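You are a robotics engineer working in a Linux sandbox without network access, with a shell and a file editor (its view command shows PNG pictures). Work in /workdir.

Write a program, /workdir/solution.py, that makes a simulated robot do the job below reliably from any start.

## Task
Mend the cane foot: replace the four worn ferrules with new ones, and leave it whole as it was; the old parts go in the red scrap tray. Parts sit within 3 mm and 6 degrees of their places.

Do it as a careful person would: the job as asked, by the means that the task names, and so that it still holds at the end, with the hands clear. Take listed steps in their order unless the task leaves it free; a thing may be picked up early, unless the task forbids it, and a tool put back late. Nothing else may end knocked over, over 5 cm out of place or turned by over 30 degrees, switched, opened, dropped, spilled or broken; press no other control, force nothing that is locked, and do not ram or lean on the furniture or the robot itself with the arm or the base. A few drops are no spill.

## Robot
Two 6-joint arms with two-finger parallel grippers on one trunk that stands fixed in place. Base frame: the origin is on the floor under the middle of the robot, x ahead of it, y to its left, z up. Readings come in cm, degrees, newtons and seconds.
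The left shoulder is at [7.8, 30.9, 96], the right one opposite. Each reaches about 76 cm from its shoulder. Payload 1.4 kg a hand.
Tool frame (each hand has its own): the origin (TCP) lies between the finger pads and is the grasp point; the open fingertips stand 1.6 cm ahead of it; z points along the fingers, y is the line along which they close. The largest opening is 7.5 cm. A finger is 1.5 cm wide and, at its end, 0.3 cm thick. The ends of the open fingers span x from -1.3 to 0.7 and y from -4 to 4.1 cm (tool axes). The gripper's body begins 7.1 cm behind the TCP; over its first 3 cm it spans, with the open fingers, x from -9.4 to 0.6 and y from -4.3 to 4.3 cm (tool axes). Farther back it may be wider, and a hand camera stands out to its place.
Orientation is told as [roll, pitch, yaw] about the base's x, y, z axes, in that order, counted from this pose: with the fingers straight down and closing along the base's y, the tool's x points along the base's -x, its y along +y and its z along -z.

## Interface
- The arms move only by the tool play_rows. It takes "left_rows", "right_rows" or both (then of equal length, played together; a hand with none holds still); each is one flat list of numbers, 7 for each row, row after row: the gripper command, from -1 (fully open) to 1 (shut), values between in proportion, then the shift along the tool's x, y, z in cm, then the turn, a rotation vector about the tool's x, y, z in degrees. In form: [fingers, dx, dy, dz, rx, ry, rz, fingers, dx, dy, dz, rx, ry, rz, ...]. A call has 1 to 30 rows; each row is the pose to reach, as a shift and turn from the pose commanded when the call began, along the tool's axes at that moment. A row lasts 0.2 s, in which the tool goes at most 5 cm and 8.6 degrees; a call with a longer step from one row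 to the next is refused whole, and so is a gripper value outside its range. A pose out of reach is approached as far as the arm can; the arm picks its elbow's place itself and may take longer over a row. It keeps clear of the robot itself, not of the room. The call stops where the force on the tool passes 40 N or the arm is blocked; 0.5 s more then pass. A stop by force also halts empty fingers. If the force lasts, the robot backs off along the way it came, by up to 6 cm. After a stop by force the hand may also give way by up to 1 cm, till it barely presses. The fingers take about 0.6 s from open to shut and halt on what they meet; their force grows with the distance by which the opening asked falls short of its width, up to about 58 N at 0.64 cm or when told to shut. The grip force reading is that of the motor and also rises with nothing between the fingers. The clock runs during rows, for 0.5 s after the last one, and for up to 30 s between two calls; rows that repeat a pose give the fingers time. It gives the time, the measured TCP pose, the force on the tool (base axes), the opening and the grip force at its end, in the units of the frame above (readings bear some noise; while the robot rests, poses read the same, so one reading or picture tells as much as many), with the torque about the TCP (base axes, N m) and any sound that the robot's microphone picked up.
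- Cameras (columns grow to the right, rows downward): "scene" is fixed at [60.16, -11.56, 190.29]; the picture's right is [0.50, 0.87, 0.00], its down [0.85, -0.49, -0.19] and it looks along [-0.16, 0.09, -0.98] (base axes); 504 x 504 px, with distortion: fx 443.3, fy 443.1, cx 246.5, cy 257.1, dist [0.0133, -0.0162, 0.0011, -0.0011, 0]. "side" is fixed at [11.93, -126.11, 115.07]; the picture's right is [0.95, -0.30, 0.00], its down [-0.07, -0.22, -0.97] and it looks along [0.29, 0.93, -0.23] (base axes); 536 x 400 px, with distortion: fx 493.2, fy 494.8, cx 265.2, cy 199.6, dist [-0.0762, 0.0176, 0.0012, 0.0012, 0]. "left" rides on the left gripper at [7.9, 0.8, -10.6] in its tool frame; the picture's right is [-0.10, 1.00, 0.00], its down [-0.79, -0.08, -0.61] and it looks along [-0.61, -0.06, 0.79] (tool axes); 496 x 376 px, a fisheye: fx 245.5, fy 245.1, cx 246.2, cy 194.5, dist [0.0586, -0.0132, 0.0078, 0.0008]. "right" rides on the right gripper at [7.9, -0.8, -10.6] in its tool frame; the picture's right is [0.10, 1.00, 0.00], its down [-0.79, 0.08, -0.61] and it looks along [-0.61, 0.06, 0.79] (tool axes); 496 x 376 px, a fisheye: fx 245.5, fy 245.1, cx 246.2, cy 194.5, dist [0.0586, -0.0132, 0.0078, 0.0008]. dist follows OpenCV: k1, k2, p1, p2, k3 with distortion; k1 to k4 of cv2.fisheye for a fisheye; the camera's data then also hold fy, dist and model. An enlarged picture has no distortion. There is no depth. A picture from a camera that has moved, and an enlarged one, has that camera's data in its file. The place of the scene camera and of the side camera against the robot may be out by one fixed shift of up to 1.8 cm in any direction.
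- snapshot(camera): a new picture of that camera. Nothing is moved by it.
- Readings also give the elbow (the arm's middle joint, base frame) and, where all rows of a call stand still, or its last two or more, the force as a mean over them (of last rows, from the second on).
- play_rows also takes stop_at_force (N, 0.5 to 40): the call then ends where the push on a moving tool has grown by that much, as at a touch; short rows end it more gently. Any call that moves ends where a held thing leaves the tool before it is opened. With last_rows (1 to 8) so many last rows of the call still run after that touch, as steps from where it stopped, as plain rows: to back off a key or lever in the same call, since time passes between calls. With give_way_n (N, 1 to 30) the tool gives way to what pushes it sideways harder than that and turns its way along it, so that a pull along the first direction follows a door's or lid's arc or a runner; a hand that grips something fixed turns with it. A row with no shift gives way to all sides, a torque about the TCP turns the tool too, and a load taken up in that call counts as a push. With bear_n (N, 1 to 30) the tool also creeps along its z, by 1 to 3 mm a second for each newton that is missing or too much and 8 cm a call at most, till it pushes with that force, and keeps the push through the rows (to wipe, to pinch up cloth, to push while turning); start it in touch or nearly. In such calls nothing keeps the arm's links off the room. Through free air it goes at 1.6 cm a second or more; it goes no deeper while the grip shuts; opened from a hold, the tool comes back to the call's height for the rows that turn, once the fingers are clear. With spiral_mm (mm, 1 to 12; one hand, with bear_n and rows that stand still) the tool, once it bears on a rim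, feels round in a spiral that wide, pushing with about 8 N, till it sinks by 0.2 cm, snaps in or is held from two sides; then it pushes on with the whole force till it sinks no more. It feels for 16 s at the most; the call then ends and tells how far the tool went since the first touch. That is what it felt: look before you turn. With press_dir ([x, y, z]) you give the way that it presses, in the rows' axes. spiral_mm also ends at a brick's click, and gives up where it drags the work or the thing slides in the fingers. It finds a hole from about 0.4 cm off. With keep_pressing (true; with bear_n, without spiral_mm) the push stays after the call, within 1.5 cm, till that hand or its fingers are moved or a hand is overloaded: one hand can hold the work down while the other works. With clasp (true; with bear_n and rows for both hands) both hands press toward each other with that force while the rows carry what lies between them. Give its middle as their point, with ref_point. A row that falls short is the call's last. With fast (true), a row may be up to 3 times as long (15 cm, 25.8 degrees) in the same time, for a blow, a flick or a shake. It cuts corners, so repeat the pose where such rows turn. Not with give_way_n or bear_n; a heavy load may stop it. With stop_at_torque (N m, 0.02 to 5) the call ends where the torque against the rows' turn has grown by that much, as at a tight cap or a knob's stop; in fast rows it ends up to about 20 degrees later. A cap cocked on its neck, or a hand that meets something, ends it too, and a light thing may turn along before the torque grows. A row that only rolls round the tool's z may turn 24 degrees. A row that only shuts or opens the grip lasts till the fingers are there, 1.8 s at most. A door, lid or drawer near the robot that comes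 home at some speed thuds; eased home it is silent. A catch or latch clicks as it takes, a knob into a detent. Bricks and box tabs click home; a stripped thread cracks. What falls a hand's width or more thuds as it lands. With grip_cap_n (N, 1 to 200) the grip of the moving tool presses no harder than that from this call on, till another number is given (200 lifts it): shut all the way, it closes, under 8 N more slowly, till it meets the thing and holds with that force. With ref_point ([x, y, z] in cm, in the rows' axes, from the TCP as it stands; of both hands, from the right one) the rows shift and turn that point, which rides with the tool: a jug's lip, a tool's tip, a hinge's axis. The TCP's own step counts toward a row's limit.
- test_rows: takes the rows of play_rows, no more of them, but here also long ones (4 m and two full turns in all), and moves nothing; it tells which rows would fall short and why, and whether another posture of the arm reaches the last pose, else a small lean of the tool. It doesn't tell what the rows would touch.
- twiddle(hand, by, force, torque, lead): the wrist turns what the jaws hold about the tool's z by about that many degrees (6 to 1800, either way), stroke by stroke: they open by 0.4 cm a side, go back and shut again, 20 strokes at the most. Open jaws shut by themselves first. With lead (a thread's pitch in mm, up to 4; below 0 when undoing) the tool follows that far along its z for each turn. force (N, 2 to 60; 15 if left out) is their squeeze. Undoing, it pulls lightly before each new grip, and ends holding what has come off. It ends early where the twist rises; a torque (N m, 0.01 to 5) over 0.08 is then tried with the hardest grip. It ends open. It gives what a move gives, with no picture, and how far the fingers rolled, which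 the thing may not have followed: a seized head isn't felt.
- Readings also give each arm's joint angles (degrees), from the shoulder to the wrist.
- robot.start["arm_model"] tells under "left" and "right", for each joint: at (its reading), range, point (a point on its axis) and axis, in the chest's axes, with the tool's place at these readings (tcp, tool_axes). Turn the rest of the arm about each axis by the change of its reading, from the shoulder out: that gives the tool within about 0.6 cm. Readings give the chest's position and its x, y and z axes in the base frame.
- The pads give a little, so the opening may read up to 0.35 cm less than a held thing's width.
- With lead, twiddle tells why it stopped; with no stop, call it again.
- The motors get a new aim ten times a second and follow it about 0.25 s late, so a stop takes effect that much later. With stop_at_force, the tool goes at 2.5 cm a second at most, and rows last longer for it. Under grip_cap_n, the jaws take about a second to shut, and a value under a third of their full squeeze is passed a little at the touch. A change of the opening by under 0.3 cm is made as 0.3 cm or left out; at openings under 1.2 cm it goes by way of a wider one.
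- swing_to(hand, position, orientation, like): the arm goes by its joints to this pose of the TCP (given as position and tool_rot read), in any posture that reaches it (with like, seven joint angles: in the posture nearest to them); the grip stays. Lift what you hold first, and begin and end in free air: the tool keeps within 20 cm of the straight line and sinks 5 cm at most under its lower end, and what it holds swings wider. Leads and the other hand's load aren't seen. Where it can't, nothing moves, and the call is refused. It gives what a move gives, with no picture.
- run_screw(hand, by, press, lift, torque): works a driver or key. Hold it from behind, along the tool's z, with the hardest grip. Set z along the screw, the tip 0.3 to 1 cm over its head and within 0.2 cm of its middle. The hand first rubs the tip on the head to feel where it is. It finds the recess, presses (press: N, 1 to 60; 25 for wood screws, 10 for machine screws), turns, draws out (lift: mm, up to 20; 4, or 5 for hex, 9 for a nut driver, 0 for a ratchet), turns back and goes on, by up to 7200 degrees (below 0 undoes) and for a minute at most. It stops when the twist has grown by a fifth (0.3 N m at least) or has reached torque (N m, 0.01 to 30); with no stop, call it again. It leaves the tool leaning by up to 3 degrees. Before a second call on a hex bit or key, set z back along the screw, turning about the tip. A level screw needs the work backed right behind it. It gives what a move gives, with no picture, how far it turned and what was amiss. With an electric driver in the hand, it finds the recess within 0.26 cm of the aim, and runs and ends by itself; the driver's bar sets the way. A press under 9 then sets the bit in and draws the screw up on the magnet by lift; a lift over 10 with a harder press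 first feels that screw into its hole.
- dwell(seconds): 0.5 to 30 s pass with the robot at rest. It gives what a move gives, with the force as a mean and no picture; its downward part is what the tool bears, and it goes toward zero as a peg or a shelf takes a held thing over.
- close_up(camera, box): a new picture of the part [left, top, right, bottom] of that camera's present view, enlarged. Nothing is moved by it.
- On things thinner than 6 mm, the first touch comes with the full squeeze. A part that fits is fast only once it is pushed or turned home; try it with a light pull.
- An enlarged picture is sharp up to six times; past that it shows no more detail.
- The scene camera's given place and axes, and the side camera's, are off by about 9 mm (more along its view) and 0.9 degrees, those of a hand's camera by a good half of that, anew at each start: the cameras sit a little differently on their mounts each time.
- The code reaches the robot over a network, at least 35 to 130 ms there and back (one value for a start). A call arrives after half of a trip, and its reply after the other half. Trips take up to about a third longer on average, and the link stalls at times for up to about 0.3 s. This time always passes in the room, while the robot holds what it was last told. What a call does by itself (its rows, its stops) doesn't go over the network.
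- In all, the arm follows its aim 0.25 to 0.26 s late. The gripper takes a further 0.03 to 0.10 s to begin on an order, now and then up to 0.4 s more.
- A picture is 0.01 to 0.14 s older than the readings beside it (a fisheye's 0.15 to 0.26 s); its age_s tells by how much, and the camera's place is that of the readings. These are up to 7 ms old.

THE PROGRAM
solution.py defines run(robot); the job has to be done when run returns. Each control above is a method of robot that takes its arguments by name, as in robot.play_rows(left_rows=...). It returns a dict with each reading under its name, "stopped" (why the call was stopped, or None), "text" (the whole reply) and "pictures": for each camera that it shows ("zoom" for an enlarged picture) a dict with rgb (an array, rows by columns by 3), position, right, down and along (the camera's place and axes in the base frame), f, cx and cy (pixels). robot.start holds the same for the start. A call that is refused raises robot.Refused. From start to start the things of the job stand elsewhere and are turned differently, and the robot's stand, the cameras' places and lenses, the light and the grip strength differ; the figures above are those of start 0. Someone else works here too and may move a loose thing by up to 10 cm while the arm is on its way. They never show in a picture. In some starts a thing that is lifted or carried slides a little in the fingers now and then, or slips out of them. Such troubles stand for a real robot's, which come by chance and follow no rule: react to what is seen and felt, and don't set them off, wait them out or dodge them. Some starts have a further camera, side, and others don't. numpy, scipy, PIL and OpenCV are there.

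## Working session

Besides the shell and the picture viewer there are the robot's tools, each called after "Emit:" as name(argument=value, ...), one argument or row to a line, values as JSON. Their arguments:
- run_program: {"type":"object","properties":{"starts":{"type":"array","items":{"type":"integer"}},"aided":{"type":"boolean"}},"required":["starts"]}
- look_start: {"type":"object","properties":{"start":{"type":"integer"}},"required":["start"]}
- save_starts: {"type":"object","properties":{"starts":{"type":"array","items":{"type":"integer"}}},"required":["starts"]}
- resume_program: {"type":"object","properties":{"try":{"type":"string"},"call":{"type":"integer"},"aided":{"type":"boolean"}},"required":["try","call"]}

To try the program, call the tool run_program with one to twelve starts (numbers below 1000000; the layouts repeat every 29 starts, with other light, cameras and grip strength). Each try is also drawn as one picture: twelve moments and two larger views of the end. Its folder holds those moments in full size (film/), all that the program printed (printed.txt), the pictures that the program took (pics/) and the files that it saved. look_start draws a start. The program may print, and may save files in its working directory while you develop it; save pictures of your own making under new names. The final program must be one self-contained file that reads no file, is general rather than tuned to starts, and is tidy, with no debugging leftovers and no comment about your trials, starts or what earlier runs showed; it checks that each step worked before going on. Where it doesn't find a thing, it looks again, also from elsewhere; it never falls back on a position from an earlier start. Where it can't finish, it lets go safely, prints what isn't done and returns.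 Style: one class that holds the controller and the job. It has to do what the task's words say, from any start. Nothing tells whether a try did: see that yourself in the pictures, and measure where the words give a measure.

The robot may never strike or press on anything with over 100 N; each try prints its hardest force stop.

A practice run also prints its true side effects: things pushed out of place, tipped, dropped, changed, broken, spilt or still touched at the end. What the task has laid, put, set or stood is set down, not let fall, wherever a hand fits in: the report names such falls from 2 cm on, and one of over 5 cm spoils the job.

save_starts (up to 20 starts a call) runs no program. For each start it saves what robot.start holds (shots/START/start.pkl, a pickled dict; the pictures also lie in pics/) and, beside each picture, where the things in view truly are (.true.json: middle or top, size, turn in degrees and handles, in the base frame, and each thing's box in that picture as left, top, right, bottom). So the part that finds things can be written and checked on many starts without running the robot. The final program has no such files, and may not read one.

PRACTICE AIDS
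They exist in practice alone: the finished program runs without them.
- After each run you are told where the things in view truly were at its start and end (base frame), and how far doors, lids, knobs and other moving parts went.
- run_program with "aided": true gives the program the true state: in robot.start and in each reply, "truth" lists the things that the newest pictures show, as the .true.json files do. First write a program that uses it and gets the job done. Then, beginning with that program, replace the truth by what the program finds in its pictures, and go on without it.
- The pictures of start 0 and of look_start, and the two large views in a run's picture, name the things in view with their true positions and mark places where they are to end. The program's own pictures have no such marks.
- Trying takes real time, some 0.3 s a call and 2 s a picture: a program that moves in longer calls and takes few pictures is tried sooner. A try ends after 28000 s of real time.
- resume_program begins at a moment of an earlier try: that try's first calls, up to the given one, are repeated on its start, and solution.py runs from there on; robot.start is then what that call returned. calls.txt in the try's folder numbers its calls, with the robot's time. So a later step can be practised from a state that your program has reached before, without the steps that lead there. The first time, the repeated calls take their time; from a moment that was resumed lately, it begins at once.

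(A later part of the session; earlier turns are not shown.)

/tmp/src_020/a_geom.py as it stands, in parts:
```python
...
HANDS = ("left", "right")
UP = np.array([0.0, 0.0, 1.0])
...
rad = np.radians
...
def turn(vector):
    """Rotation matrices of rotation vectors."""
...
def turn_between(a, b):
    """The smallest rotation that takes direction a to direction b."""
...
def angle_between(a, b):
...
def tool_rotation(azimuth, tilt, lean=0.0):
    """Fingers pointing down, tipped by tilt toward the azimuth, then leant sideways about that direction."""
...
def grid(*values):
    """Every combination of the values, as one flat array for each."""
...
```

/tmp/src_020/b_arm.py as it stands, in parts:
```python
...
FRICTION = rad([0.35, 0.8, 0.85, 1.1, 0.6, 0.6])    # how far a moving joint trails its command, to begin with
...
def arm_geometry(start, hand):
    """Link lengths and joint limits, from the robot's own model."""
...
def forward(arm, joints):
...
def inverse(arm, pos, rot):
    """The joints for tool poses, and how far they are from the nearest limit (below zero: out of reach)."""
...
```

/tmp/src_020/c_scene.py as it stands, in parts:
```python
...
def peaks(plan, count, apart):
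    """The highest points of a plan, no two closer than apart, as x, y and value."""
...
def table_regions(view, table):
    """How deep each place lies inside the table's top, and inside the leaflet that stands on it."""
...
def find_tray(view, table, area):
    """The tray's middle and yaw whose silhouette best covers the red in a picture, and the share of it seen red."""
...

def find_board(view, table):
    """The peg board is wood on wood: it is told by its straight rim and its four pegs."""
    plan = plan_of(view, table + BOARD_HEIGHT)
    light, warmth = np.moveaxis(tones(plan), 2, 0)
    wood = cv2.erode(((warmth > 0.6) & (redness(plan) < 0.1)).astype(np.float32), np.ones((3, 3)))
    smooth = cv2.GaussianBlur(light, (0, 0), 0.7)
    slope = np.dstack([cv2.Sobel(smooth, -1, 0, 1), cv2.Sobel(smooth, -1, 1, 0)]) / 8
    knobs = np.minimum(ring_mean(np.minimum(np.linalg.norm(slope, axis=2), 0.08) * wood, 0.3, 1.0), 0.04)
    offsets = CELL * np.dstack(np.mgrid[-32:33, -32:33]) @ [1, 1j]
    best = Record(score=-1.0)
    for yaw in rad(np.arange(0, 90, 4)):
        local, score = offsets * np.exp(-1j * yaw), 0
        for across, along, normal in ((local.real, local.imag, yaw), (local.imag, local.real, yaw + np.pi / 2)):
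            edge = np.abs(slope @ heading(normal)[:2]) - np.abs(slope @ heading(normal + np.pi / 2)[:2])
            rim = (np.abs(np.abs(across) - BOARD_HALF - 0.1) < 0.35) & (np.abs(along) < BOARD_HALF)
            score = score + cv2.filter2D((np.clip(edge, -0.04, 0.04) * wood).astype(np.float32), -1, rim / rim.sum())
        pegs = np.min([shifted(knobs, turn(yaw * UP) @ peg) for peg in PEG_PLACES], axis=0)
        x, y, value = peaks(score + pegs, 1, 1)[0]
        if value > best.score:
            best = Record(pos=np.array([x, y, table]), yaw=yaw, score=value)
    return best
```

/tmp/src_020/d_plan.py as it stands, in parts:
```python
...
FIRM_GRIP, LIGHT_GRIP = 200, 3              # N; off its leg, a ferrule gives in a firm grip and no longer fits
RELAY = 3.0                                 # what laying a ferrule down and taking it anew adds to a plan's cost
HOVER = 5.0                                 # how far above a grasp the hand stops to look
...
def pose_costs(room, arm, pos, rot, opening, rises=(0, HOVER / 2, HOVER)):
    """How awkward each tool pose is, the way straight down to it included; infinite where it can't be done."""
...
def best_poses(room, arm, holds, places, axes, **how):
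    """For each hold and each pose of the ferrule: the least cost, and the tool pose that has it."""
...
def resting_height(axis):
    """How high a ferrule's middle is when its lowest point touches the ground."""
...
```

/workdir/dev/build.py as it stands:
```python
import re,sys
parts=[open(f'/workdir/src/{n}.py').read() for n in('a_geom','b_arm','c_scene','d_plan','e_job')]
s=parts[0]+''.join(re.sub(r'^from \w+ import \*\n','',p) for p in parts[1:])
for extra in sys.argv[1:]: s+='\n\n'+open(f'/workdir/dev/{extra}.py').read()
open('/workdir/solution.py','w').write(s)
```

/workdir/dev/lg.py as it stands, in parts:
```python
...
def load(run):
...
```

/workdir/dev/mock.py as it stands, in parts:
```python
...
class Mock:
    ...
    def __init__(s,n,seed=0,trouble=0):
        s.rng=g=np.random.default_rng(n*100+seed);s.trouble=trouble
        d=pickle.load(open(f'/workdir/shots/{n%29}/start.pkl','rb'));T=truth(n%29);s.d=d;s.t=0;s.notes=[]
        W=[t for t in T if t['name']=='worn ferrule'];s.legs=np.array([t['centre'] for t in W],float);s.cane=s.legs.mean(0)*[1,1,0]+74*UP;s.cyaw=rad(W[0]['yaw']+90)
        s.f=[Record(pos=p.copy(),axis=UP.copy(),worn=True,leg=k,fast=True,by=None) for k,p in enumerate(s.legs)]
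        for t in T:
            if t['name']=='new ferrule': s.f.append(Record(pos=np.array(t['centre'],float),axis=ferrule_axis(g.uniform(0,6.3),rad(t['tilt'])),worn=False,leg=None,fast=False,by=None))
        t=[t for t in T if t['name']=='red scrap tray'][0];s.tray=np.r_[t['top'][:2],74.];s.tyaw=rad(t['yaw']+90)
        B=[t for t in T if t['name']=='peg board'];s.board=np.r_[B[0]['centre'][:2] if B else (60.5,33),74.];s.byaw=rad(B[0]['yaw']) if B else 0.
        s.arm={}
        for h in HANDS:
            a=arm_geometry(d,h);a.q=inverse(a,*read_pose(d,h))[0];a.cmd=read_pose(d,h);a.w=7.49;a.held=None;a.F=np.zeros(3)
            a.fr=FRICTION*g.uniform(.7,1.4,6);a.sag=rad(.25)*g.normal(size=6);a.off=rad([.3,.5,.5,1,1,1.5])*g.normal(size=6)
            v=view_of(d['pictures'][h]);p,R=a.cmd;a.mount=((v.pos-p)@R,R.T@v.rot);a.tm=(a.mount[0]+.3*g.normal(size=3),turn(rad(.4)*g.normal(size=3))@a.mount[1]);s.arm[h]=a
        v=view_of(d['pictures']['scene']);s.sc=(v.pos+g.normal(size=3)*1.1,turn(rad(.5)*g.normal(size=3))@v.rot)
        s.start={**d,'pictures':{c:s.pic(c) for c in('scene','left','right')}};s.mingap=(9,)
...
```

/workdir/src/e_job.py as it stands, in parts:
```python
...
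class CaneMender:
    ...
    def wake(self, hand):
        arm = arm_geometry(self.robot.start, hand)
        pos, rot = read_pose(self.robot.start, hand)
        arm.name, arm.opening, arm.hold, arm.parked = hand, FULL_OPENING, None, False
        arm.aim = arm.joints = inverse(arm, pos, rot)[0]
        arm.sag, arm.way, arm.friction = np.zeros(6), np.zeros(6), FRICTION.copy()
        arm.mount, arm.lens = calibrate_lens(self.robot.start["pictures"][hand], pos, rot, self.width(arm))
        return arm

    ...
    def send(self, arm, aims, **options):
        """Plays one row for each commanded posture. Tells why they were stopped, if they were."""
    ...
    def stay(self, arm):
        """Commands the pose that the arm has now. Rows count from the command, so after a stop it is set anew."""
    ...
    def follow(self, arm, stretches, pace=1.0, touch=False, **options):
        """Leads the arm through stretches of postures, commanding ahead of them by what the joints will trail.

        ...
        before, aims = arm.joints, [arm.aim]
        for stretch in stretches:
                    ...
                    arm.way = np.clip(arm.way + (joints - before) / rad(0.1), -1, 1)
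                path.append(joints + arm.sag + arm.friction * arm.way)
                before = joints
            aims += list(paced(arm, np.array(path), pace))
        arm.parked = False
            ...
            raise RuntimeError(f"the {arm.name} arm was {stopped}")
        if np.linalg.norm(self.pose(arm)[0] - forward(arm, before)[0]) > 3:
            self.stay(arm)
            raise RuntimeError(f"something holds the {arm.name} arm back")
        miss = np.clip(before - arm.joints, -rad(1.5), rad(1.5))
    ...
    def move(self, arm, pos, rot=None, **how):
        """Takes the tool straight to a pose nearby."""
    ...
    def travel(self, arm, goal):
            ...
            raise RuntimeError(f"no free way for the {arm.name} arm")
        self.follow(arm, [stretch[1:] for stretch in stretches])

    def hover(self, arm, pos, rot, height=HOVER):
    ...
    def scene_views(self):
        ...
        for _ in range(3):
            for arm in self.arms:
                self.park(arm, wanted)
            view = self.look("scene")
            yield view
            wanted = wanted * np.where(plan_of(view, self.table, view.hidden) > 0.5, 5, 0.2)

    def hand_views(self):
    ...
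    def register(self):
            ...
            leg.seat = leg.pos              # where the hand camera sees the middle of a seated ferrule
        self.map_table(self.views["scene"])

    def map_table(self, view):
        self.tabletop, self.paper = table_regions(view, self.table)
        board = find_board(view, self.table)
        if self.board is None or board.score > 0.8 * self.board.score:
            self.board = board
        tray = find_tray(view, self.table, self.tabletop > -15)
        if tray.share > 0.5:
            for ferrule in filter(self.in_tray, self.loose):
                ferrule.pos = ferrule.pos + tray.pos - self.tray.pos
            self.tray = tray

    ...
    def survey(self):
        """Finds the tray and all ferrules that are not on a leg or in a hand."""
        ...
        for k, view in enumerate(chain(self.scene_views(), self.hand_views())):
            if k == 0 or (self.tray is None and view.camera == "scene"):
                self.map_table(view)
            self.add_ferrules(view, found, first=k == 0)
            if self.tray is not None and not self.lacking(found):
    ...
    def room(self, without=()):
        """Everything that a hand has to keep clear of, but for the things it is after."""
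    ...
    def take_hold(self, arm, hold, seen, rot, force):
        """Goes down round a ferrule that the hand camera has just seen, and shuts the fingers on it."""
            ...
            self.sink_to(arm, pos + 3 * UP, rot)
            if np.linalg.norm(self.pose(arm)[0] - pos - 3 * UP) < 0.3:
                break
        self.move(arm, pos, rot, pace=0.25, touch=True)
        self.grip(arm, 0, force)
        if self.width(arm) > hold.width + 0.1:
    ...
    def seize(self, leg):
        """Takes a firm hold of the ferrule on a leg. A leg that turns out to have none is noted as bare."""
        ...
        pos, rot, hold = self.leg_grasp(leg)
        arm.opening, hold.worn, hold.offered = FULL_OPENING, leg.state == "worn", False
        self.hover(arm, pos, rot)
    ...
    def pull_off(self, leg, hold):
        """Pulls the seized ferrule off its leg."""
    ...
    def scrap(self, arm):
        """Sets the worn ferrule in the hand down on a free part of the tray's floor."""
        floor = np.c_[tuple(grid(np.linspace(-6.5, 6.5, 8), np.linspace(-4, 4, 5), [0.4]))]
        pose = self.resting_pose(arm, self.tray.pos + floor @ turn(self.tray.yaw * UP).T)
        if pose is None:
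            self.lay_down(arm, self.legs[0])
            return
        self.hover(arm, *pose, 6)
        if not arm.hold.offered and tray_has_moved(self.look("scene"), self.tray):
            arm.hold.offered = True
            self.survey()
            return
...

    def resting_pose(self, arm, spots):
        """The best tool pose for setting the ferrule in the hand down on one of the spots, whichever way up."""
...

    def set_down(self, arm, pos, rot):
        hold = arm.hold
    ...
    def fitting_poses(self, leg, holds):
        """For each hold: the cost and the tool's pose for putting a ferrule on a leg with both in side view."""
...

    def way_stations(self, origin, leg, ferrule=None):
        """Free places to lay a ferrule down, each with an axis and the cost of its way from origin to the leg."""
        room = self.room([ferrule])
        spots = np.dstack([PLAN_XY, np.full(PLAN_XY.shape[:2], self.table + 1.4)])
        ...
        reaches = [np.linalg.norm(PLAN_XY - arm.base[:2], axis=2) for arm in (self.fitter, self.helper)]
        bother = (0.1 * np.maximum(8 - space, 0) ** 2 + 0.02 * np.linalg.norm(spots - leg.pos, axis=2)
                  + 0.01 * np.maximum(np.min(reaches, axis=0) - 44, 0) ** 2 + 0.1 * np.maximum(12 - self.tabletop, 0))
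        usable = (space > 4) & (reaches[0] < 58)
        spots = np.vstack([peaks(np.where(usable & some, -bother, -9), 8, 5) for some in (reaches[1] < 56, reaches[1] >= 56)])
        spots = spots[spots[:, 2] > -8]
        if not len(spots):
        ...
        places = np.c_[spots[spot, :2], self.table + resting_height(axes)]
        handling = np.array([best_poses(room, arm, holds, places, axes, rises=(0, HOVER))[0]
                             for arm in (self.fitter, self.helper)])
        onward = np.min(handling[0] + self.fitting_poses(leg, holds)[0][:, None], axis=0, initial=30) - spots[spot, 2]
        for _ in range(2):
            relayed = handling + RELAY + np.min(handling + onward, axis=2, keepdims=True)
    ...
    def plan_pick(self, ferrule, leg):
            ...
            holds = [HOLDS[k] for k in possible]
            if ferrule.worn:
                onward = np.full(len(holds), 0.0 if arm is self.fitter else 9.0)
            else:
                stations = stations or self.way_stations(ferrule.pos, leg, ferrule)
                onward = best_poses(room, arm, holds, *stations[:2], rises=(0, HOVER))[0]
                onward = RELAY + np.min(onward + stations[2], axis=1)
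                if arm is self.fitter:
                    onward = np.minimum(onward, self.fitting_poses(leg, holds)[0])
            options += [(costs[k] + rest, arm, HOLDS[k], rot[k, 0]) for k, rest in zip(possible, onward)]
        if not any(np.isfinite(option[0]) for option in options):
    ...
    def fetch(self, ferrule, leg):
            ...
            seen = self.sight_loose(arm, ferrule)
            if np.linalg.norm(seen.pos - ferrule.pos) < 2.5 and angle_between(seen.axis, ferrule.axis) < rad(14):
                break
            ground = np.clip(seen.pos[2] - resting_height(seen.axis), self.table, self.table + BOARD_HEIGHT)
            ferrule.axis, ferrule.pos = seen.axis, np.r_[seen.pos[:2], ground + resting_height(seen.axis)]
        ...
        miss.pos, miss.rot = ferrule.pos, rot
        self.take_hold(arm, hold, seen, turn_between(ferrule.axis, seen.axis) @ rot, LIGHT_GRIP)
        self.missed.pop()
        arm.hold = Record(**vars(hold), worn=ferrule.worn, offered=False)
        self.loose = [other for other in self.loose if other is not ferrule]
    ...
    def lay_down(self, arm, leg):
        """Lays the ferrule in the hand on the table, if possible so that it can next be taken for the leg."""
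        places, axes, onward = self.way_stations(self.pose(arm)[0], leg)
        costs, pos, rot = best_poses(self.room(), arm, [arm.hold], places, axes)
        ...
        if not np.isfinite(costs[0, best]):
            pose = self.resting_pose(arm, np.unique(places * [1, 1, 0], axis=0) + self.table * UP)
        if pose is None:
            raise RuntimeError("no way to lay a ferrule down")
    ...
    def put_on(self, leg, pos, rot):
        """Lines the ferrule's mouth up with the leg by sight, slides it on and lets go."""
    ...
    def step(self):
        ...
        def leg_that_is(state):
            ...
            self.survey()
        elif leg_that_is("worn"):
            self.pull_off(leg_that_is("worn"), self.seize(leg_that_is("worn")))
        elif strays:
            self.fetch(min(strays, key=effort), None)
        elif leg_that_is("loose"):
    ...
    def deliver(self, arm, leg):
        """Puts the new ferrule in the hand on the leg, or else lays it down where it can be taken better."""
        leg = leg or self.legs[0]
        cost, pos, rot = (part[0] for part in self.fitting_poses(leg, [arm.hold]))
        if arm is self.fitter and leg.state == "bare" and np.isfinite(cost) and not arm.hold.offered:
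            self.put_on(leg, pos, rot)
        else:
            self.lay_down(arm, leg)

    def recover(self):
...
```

View /workdir/runs/024_start12/film.png

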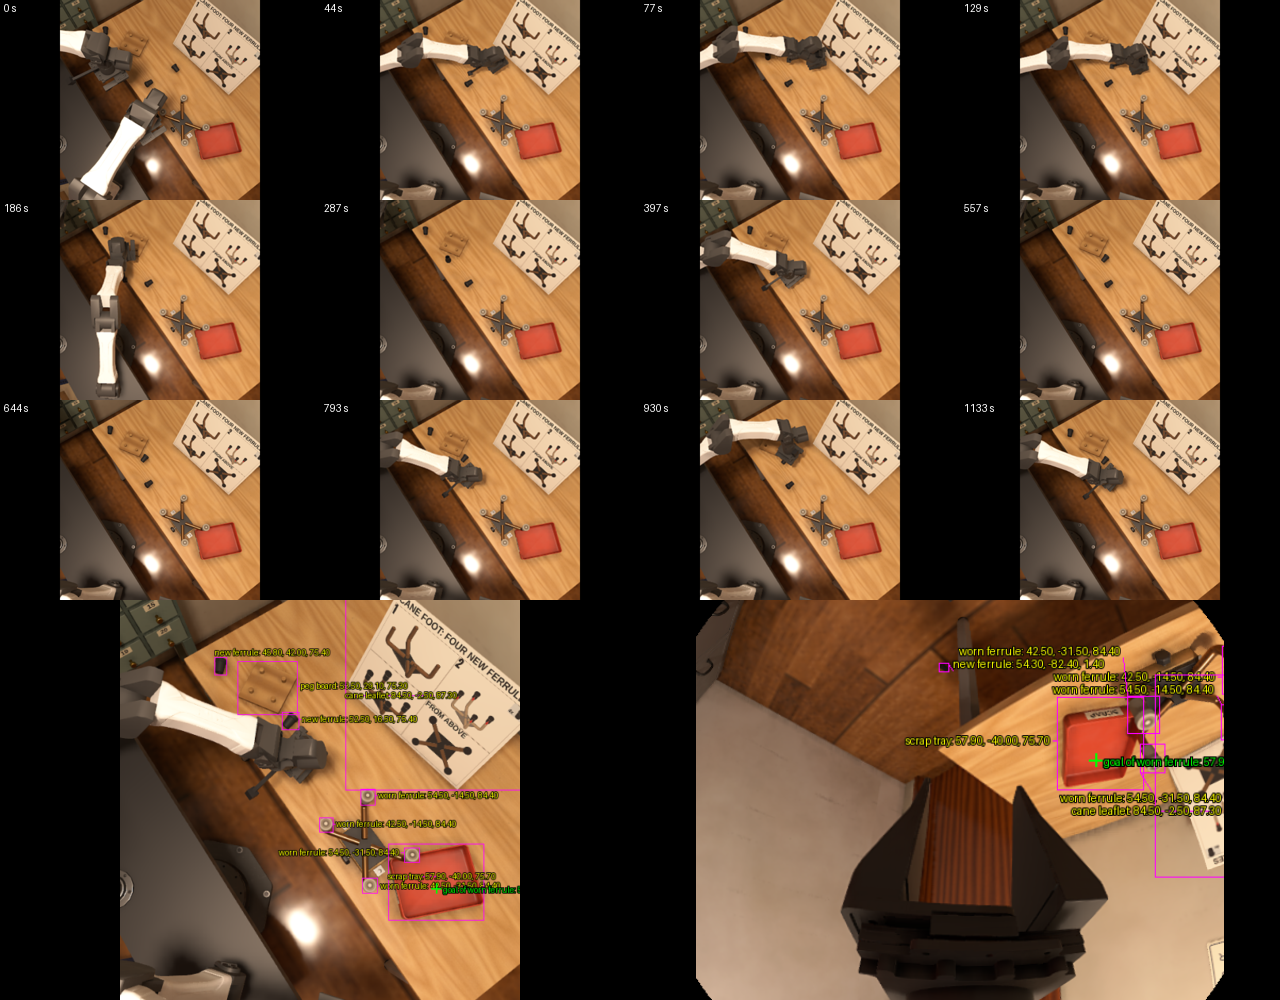

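```bash
cd /workdir; cat > dev/t4.py <<'E'
import sys;sys.path.insert(0,'dev')
from lg import *
np.set_printoptions(suppress=True,precision=0,linewidth=200)
# carried paths: (x,y,height) every other row
for run in sys.argv[1:]:
    n=int(run.split('start')[1])%29;d=pickle.load(open(f'shots/{n}/start.pkl','rb'));A={h:arm_geometry(d,h) for h in HANDS}
    L=pickle.load(open(f'runs/{run}/log.pkl','rb'));prev={h:(7,0) for h in HANDS}
    print(run)
    for e in L:
        if e[0]!='play': continue
        h=e[2];r=e[5];w,f=prev[h];prev[h]=(r[h+'_gripper_width'],r[h+'_finger_force'])
        p=forward(A[h],e[3])[0]
        if 1.5<w<4.3 and 1.5<f<12 and np.ptp(p[:,:2],axis=0).max()>5:
            print(' ',e[1],h[0],len(p),' '.join('%.0f,%.0f,%.0f'%(x,y,z-74) for x,y,z in p[::max(2,len(p)//8)]),'STOP' if r['stopped'] else '')
E
python dev/t4.py 020_start12 020_start9 020_start3 020_start26
```

```text
020_start12
  74 l 9 45,3,6 45,1,6 45,-1,5 45,-2,5 45,-2,5 
  87 r 22 45,-2,8 47,-6,9 48,-10,10 48,-14,12 48,-17,13 48,-21,15 47,-24,16 45,-28,18 43,-31,20 42,-32,21 42,-32,17 
  100 r 24 44,-32,21 45,-31,19 47,-27,16 48,-23,13 48,-19,11 48,-14,10 47,-9,8 46,-7,6 
  131 r 23 47,-7,10 47,-8,11 48,-12,11 48,-15,12 48,-18,13 48,-22,14 47,-24,16 46,-27,17 44,-30,19 42,-32,21 42,-32,18 42,-32,17 
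  180 l 17 62,1,8 59,1,8 56,1,8 53,2,8 51,2,8 48,3,9 47,3,9 47,3,5 47,3,4 
  194 r 25 46,4,9 47,0,11 47,-3,14 47,-6,16 46,-9,17 45,-12,19 43,-13,21 42,-15,23 42,-14,18 
  261 l 18 45,22,10 45,22,9 45,20,7 46,17,6 46,14,5 47,10,5 47,7,7 47,5,8 47,5,4 
  298 l 7 52,-2,7 50,-5,6 49,-7,6 48,-8,6 
  311 r 30 49,-8,11 49,-9,15 50,-12,16 51,-15,16 52,-18,17 53,-22,18 53,-25,19 54,-28,20 54,-31,21 54,-31,18 
  383 l 24 44,45,7 46,40,7 48,34,7 49,27,7 50,21,7 49,14,7 47,7,7 47,4,5 
  394 r 23 47,5,9 47,4,13 49,1,14 51,-3,15 53,-8,17 54,-13,18 55,-19,20 54,-25,23 53,-31,25 53,-32,24 54,-32,18 54,-32,17 
020_start9
  87 r 18 47,2,10 47,1,11 48,-3,12 49,-7,13 49,-12,14 48,-17,15 47,-23,16 44,-28,18 42,-32,19 
  118 l 12 47,19,7 47,14,6 47,10,6 47,5,6 46,1,6 45,-2,6 
  130 r 23 45,-2,7 45,-3,9 45,-5,11 45,-7,12 45,-8,14 45,-10,15 44,-11,17 44,-12,18 43,-13,20 42,-14,21 42,-14,19 42,-14,17 
  161 l 12 52,22,8 51,18,6 50,13,5 48,8,5 46,2,5 44,-2,5 
  174 r 29 45,-2,8 47,-6,10 49,-10,11 50,-14,13 51,-18,14 52,-21,16 53,-25,18 54,-29,20 54,-32,22 55,-32,17 
  186 r 21 55,-32,21 54,-32,25 55,-34,21 55,-37,18 55,-39,15 54,-41,13 53,-44,11 52,-46,9 51,-48,7 50,-50,6 49,-50,5 
  207 r 24 49,-50,10 50,-48,10 51,-45,11 52,-42,13 53,-39,15 54,-36,18 54,-32,21 54,-32,18 
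  236 l 12 59,31,9 57,23,8 55,16,7 52,9,6 48,2,5 45,-2,5 
  248 r 24 45,-2,8 47,-5,10 49,-7,12 50,-9,15 52,-11,18 53,-13,22 53,-15,26 54,-15,18 
020_start3
  78 l 16 42,3,6 42,3,6 42,3,6 43,3,6 44,3,6 45,2,5 47,1,5 47,1,5 
  89 r 18 48,0,11 48,-1,11 48,-5,12 49,-9,12 48,-13,13 48,-18,14 46,-23,16 44,-28,17 42,-31,18 
  119 l 11 55,8,7 53,5,7 52,2,7 51,-1,6 50,-3,6 49,-4,6 
  131 r 24 50,-4,8 50,-6,11 49,-8,13 48,-10,15 46,-12,18 45,-13,20 42,-14,21 42,-14,18 
  162 l 10 66,23,7 62,17,6 56,11,6 50,6,6 46,3,6 
  191 l 18 60,37,7 59,32,8 57,28,8 54,23,8 52,19,8 49,15,9 45,12,9 45,12,7 45,12,4 
  212 r 23 47,3,11 47,2,11 47,1,10 46,-0,10 46,-1,9 45,-2,9 45,-3,8 45,-4,8 46,-4,7 46,-5,7 47,-6,6 47,-6,6 
  224 r 29 47,-7,9 48,-10,10 49,-14,12 50,-17,13 51,-20,15 52,-23,16 53,-26,18 54,-29,20 54,-31,22 54,-31,17 
  256 l 19 46,10,6 45,8,6 45,7,6 44,5,6 44,4,6 44,2,5 44,1,5 44,-0,5 45,-2,5 45,-2,5 
  269 r 24 45,-1,9 47,-3,10 49,-6,12 50,-8,15 52,-10,18 52,-13,22 53,-15,26 54,-15,18 
020_start26
  86 r 31 45,9,10 46,6,12 47,1,14 47,-4,16 46,-9,18 45,-13,19 43,-16,19 41,-20,19 39,-23,19 38,-25,18 37,-26,18 
  116 l 9 53,15,7 50,11,7 46,8,6 43,5,6 42,5,6 
  133 r 30 37,-9,22 37,-9,22 37,-9,20 38,-9,19 39,-8,18 40,-8,17 42,-7,15 43,-5,13 44,-3,10 45,-3,7 
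  159 r 19 45,-2,7 45,-3,9 45,-5,10 44,-6,12 43,-7,14 42,-8,17 40,-9,19 38,-10,21 37,-10,19 37,-10,17 
  190 l 11 56,23,8 54,19,8 51,15,7 48,11,6 45,8,6 45,7,6 
  203 r 29 44,7,9 44,6,13 47,1,15 49,-4,17 51,-10,18 51,-15,20 50,-20,22 49,-25,24 48,-27,23 49,-27,17 
  233 l 13 52,40,8 53,33,8 52,25,7 50,18,7 47,11,6 43,6,6 42,5,6 
  244 r 18 42,5,8 43,4,8 45,2,9 47,-1,11 48,-3,13 49,-6,17 49,-9,20 49,-9,20 49,-9,17 
```

```bash
cd /workdir; python - <<'E'
p='src/e_job.py';s=open(p).read()
def rep(a,b,n=1):
    global s
    assert s.count(a)==n,(s.count(a),a)
    s=s.replace(a,b)
# --- joint limits, lost sync
rep("""                path.append(joints + arm.sag + arm.friction * arm.way)
""","""                path.append(np.clip(joints + arm.sag + arm.friction * arm.way, *arm.limits + rad([[2], [-2]])))
""")
rep("""        if np.linalg.norm(self.pose(arm)[0] - forward(arm, before)[0]) > 3:
            self.stay(arm)
""","""        if np.linalg.norm(self.pose(arm)[0] - forward(arm, before)[0]) > 3 or np.abs(before - arm.joints).max() > rad(7):
            arm.sag = np.zeros(6)
            self.stay(arm)
""")
rep("""            if np.linalg.norm(self.pose(arm)[0] - pos - 3 * UP) < 0.3:
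                break
        self.move(arm, pos, rot, pace=0.25, touch=True)
""","""            miss = np.linalg.norm(self.pose(arm)[0] - pos - 3 * UP)
            if miss < 0.3:
                break
        if miss > 1.0:
            raise RuntimeError(f"the {arm.name} hand doesn't get over a ferrule")
        self.move(arm, pos, rot, pace=0.25, touch=True)
""")
rep("""            if np.linalg.norm(seen.pos - ferrule.pos) < 2.5 and angle_between(seen.axis, ferrule.axis) < rad(14):
                break
""","""            aimed = turn_between(ferrule.axis, seen.axis) @ rot
            if (np.linalg.norm(seen.pos - ferrule.pos) < 2.5 and angle_between(seen.axis, ferrule.axis) < rad(14)
                    and inverse(arm, seen.pos - aimed @ hold.pos, aimed)[1] > rad(2)):
                break
""")
rep("""        self.take_hold(arm, hold, seen, turn_between(ferrule.axis, seen.axis) @ rot, LIGHT_GRIP)
""","""        self.take_hold(arm, hold, seen, aimed, LIGHT_GRIP)
""")
rep("""        for arm in self.arms:
            if arm.hold:
                self.send(arm, np.array([arm.aim] * 8))
""","""        for arm in self.arms:
            if not arm.parked:
                self.stay(arm)
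            if arm.hold:
                self.send(arm, np.array([arm.aim] * 8))
""")
# --- slower carries
rep("""        self.follow(arm, [stretch[1:] for stretch in stretches])
""","""        self.follow(arm, [stretch[1:] for stretch in stretches], pace=0.6 if arm.hold else 1.0)
""")
# --- tray
rep("""        floor = np.c_[tuple(grid(np.linspace(-6.5, 6.5, 8), np.linspace(-4, 4, 5), [0.4]))]
        pose = self.resting_pose(arm, self.tray.pos + floor @ turn(self.tray.yaw * UP).T)
        if pose is None:
            self.lay_down(arm, self.legs[0])
            return
""","""        floor = np.c_[tuple(grid(np.linspace(-6.5, 6.5, 14), np.linspace(-4, 4, 9), [0.4]))]
        pose = self.resting_pose(arm, self.tray.pos + floor @ turn(self.tray.yaw * UP).T, np.zeros(len(floor)))
        if pose is None:
            arm.tray_failures += 1
            self.lay_down(arm, None)
            return
""")
a=s.index("    def resting_pose(");b=s.index("    def set_down(")
s=s[:a]+'''    def resting_pose(self, arm, spots, spot_costs):
        """The best tool pose for setting the ferrule in the hand down on one of the spots, whichever way up.

        Where the hand doesn't fit in, it may let go a finger's width above the ground."""
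        rng, count = np.random.default_rng(0), 60000
        spot, drop = rng.integers(len(spots), size=count), rng.choice([0, 0, 0.7, 1.4], count)
        rot = tool_rotation(*rad([rng.uniform(-180, 180, count), rng.uniform(0, 66, count), rng.normal(0, 6, count)]))
        places = spots[spot] + np.outer(drop + resting_height(rot @ arm.hold.axis), UP)
        pos = places - rot @ arm.hold.pos
        some = np.flatnonzero(inverse(arm, pos, rot)[1] > rad(4))[:6000]
        costs, places, pos, rot = (spot_costs[spot] + 1.5 * drop)[some], places[some], pos[some], rot[some]
        costs += pose_costs(self.room(), arm, pos, rot, arm.hold.width + 1.0, rises=(0, 3, 6))
        here, frame = self.pose(arm)
        costs += np.linalg.norm(rot - frame, axis=(1, 2)) + 0.02 * np.linalg.norm(pos - here, axis=1)
        for other in self.loose:
            costs += 2 * np.maximum(5 - np.linalg.norm(places - other.pos, axis=1), 0) ** 2
        return (pos[np.argmin(costs)], rot[np.argmin(costs)]) if np.isfinite(costs).any() else None

'''+s[b:]
rep("""        arm.sag, arm.way, arm.friction = np.zeros(6), np.zeros(6), FRICTION.copy()
""","""        arm.sag, arm.way, arm.friction = np.zeros(6), np.zeros(6), FRICTION.copy()
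        arm.tray_failures = 0               # how often the arm has found no way into the tray
""")
rep('''    def way_stations(self, origin, leg, ferrule=None):
        """Free places to lay a ferrule down, each with an axis and the cost of its way from origin to the leg."""
''','''    def finishing_costs(self, arm, holds, leg):
        """For each hold, what it costs the arm to bring a ferrule to the leg; with no leg, to the tray."""
        if leg is None:
            return np.full(len(holds), 9 * arm.tray_failures + max(np.linalg.norm((self.tray.pos - arm.base)[:2]) - 70, 0))
        return self.fitting_poses(leg, holds)[0] if arm is self.fitter else np.full(len(holds), np.inf)

    def way_stations(self, origin, leg, ferrule=None):
        """Free places to lay a ferrule down, each with an axis and the cost of its way from origin to its goal."""
''')
rep("""        bother = (0.1 * np.maximum(8 - space, 0) ** 2 + 0.02 * np.linalg.norm(spots - leg.pos, axis=2)
""","""        bother = (0.1 * np.maximum(8 - space, 0) ** 2 + 0.02 * np.linalg.norm(spots - (leg or self.tray).pos, axis=2)
""")
rep("""        usable = (space > 4) & (reaches[0] < 58)
        spots = np.vstack([peaks(np.where(usable & some, -bother, -9), 8, 5) for some in (reaches[1] < 56, reaches[1] >= 56)])
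""","""        bother[(space < 4) | (reaches[0] > 58)] = 9
        shared, own = bother + 0.05 * np.maximum(reaches[1] - 54, 0) ** 2, np.where(reaches[1] > 56, bother, 9)
        spots = np.vstack([peaks(-shared, 8, 5), peaks(-own, 8, 5)])
""")
rep("""        handling = np.array([best_poses(room, arm, holds, places, axes, rises=(0, HOVER))[0]
                             for arm in (self.fitter, self.helper)])
        onward = np.min(handling[0] + self.fitting_poses(leg, holds)[0][:, None], axis=0, initial=30) - spots[spot, 2]
""","""        handling = np.array([best_poses(room, arm, holds, places, axes, rises=(0, HOVER))[0] for arm in self.arms])
        finishing = np.array([self.finishing_costs(arm, holds, leg) for arm in self.arms])
        onward = np.min(handling + finishing[..., None], axis=(0, 1), initial=30) - spots[spot, 2]
""")
rep("""            if ferrule.worn:
                onward = np.full(len(holds), 0.0 if arm is self.fitter else 9.0)
            else:
                stations = stations or self.way_stations(ferrule.pos, leg, ferrule)
                onward = best_poses(room, arm, holds, *stations[:2], rises=(0, HOVER))[0]
                onward = RELAY + np.min(onward + stations[2], axis=1)
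                if arm is self.fitter:
                    onward = np.minimum(onward, self.fitting_poses(leg, holds)[0])
""","""            stations = stations or self.way_stations(ferrule.pos, leg, ferrule)
            laying = best_poses(room, arm, holds, *stations[:2], rises=(0, HOVER))[0]
            onward = np.minimum(self.finishing_costs(arm, holds, leg), RELAY + np.min(laying + stations[2], axis=1))
""")
rep('''        """Lays the ferrule in the hand on the table, if possible so that it can next be taken for the leg."""
''','''        """Lays the ferrule in the hand on the table, so that it can next be taken for the leg, or for the tray."""
''')
rep("""            pose = self.resting_pose(arm, np.unique(places * [1, 1, 0], axis=0) + self.table * UP)
""","""            pose = self.resting_pose(arm, places * [1, 1, 0] + self.table * UP, onward)
""")
rep("""        elif leg_that_is("worn"):
            self.pull_off(leg_that_is("worn"), self.seize(leg_that_is("worn")))
        elif strays:
""","""        elif leg_that_is("worn"):          # those nearest to the tray first, since they stand in the way to it
            leg = min((leg for leg in self.legs if leg.state == "worn"), key=lambda leg: np.linalg.norm(leg.pos - self.tray.pos))
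            self.pull_off(leg, self.seize(leg))
        elif strays and min(arm.tray_failures for arm in self.arms) < 2:
""")
rep("""        leg = leg or self.legs[0]
        cost, pos, rot = (part[0] for part in self.fitting_poses(leg, [arm.hold]))
        if arm is self.fitter and leg.state == "bare" and np.isfinite(cost) and not arm.hold.offered:
            self.put_on(leg, pos, rot)
        else:
            self.lay_down(arm, leg)
""","""        offered, leg = arm.hold.offered, arm.hold.offered or leg or self.legs[0]
        cost, pos, rot = (part[0] for part in self.fitting_poses(leg, [arm.hold]))
        if arm is self.fitter and leg.state == "bare" and np.isfinite(cost) and not offered:
            self.put_on(leg, pos, rot)
            return
        self.lay_down(arm, leg)
        if offered:
            leg.state = "bare"
""")
rep("""        arm.hold.offered = True
        top, axes""","""        arm.hold.offered = leg
        top, axes""")
rep("""            arm.hold.offered = True
            self.survey()""","""            arm.hold.offered = self.tray
            self.survey()""")
s=s.replace("offered=False","offered=None").replace('leg.state == "worn", False','leg.state == "worn", None')
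# --- board
rep("""        self.map_table(self.views["scene"])

    def map_table(self, view):
        self.tabletop, self.paper = table_regions(view, self.table)
        board = find_board(view, self.table)
        if self.board is None or board.score > 0.8 * self.board.score:
            self.board = board
        tray = find_tray(view, self.table, self.tabletop > -15)
        if tray.share > 0.5:
""","""        self.map_table(self.views["scene"])

    def map_table(self, view, anew=True):
        \"\"\"Notes where the table's top, the peg board and the tray are. A further view only adds to that.\"\"\"
        if anew:
            self.tabletop, self.paper = table_regions(view, self.table)
        board = find_board(view, self.table, self.tabletop > 4)
        if self.board is None or board.score > (0.9 if anew else 1) * self.board.score:
            self.board = board
        tray = find_tray(view, self.table, self.tabletop > -15)
        if tray.share > 0.5 and (anew or self.tray is None):
""")
rep("""            if k == 0 or (self.tray is None and view.camera == "scene"):
                self.map_table(view)
""","""            if view.camera == "scene":
                self.map_table(view, anew=k == 0)
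""")
open(p,'w').write(s)
p='src/c_scene.py';s=open(p).read()
rep("def find_board(view, table):","def find_board(view, table, area):")
rep("peaks(score + pegs, 1, 1)[0]","peaks((score + pegs) * area, 1, 1)[0]")
open(p,'w').write(s)
E
python dev/build.py dbg; (timeout 560 python dev/mock.py 15 0 12 > /tmp/m1.txt 2>&1 &  timeout 560 python dev/mock.py 4 3 26 > /tmp/m2.txt 2>&1; wait); cat /tmp/m1.txt /tmp/m2.txt
```

```text
15 fitted 4 scrap 4 t 312 wall 60 relays 1 gap (0.09, 'cane', 185) [] [] Done: four new ferrules are fitted, and the worn ones are in the scrap tray.
0 fitted 4 scrap 4 t 386 wall 50 relays 4 gap (-0.16, 'table', 326) ['fall -1.0'] [] Done: four new ferrules are fitted, and the worn ones are in the scrap tray.
12 fitted 4 scrap 4 t 402 wall 54 relays 4 gap (0.1, 'cane', 17) [] [] Done: four new ferrules are fitted, and the worn ones are in the scrap tray.
4 fitted 4 scrap 4 t 318 wall 66 relays 2 gap (-0.03, 'cane', 261) ['rim 0.24'] [] Done: four new ferrules are fitted, and the worn ones are in the scrap tray.
3 fitted 4 scrap 4 t 398 wall 54 relays 4 gap (0.07, 'cane', 317) ['rim 0.21', 'rim 0.21', 'rim 0.45', 'rim 0.66', 'rim 0.60', 'rim 0.72', 'rim 0.41', 'rim 0.39', 'rim 0.41'] [] Done: four new ferrules are fitted, and the worn ones are in the scrap tray.
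26 fitted 4 scrap 4 t 396 wall 59 relays 4 gap (0.06, 'cane', 388) ['rim 0.24', 'rim 0.25', 'rim 0.30', 'rim 0.59', 'rim 0.46', 'rim 0.27', 'rim 0.34', 'rim 0.29', 'rim 0.38'] [] Done: four new ferrules are fitted, and the worn ones are in the scrap tray.
```

```bash
cd /workdir; python - <<'E'
p='dev/mock.py';s=open(p).read()
s=s.replace("s.tyaw=rad(t['yaw']+90)\n","s.tyaw=rad(t['yaw']+90)\n        s.tray[:2]+=eval(os.environ.get('TRAY','0,0'))\n")
open(p,'w').write(s)
E
(TRAY=5,-8 timeout 280 python dev/mock.py 15 > /tmp/m1.txt 2>&1; cp /tmp/mock_15.txt /tmp/mock_15_tray.txt; TROUBLE=1 timeout 290 python dev/mock.py 15 >> /tmp/m1.txt 2>&1 ) &  TROUBLE=1 timeout 560 python dev/mock.py 4 33 > /tmp/m2.txt 2>&1; wait; cat /tmp/m1.txt /tmp/m2.txt; grep -E "^(pull_off|scrap|fetch|lay_down|put_on|press_home|survey|Trouble|Done|Not done|END|   ->)" /tmp/mock_15_tray.txt | cut -c1-110 | head -70
```

```text
15 fitted 4 scrap 4 t 496 wall 182 relays 6 gap (-0.12, 'cane', 197) ['fall 2.1', 'fall 2.3', 'fall 2.4'] [] Done: four new ferrules are fitted, and the worn ones are in the scrap tray.
15 fitted 4 scrap 4 t 511 wall 167 relays 4 gap (0.1, 'cane', 37) ['SLIP', 'fall 14.0', 'MOVED', 'SLIP', 'fall 11.1', 'SLIP', 'fall 16.8'] ['a ferrule has slipped out of the left hand', 'no ferrule is to be seen on a leg', 'a ferrule is not where it was seen', 'the left arm was the thing left the tool'] Done: four new ferrules are fitted, and the worn ones are in the scrap tray.
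4 fitted 4 scrap 4 t 321 wall 74 relays 2 gap (0.02, 'cane', 269) ['MOVED', 'rim 0.21', 'rim 0.21', 'rim 0.43', 'rim 0.60', 'rim 0.42', 'rim 0.47'] [] Done: four new ferrules are fitted, and the worn ones are in the scrap tray.
33 fitted 4 scrap 4 t 433 wall 120 relays 3 gap (-0.01, 'cane', 350) ['MOVED', 'SLIP', 'fall 12.9', 'SLIP', 'fall 7.7'] ['the left arm was the thing left the tool', 'no ferrule is to be seen on a leg', 'the left arm was the thing left the tool'] Done: four new ferrules are fitted, and the worn ones are in the scrap tray.
pull_off #13 t16 [61.18  9.18 84.76] [0.48 0.   0.99]
scrap #15 t22
lay_down #15 t22
survey #19 t31
pull_off #42 t44 [52.72  0.67 84.76] [0.3  0.   1.11]
scrap #44 t49
lay_down #44 t49
survey #48 t58
pull_off #70 t73 [49.12 21.17 84.76] [-0.11  0.    1.27]
scrap #72 t77
lay_down #72 t77
survey #76 t85
pull_off #102 t100 [40.67 12.65 84.76] [-0.11  0.    1.27]
scrap #104 t103
lay_down #104 t103
survey #108 t112
fetch #128 t118 [38.04 15.52 76.37]
   -> right hold [0.6  0.   1.37] [-0.77 -0.   -0.64] cpu 1.8
scrap #135 t132
survey #140 t142
fetch #163 t153 [50.5  28.84 76.38]
   -> left hold [-0.8   0.    1.56] [ 0.57 -0.   -0.82] cpu 1.6
scrap #169 t165
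lay_down #169 t165
survey #174 t178
fetch #196 t185 [37.88 15.76 75.83]
   -> right hold [-0.8   0.    1.56] [ 0.57 -0.   -0.82] cpu 1.9
scrap #202 t196
survey #207 t207
fetch #230 t218 [35.32 27.8  76.37]
   -> right hold [0.6  0.   1.37] [-0.77 -0.   -0.64] cpu 1.6
scrap #236 t230
survey #242 t242
fetch #265 t253 [22.29 29.71 76.37]
   -> right hold [0.6  0.   1.37] [-0.77 -0.   -0.64] cpu 1.5
scrap #271 t265
survey #276 t276
fetch #297 t287 [36.88 22.32 75.86] [40.67 12.65 84.76]
   -> left hold [0.54 0.   1.44] [-0.71 -0.   -0.71] cpu 5.6
put_on #303 t298 [40.67 12.65 84.76]
press_home #313 t317 [40.67 12.65 84.76]
fetch #322 t332 [26.73 25.83 75.84] [49.12 21.17 84.76]
   -> left hold [0.6  0.   1.37] [-0.77 -0.   -0.64] cpu 4.2
put_on #328 t342 [49.12 21.17 84.76]
press_home #337 t358 [49.12 21.17 84.76]
fetch #346 t372 [29.68 39.65 75.84] [52.72  0.67 84.76]
   -> left hold [-1.19  0.    1.06] [ 0.94 -0.   -0.34] cpu 4.5
lay_down #352 t381 [52.72  0.67 84.76]
fetch #356 t390 [34.   30.   75.82] [52.72  0.67 84.76]
   -> left hold [0.6  0.   1.37] [-0.77 -0.   -0.64] cpu 5.8
put_on #362 t403 [52.72  0.67 84.76]
press_home #372 t423 [52.72  0.67 84.76]
fetch #381 t438 [12.87 64.78 75.81] [61.18  9.18 84.76]
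   -> left hold [0.66 0.   1.3 ] [-0.82 -0.   -0.57] cpu 4.9
put_on #388 t451 [61.18  9.18 84.76]
press_home #400 t476 [61.18  9.18 84.76]
survey #409 t491
Done: four new ferrules are fitted, and the worn ones are in the scrap tray.
END calls 411 t 496 cpu 179 wall 182
```

```bash
cd /workdir; sed -i 's/rng.choice(\[0, 0, 0.7, 1.4\], count)/rng.choice([0, 0, 0.6, 1.2], count)/' src/e_job.py; python dev/build.py dbg
```

```text
(no output)
```

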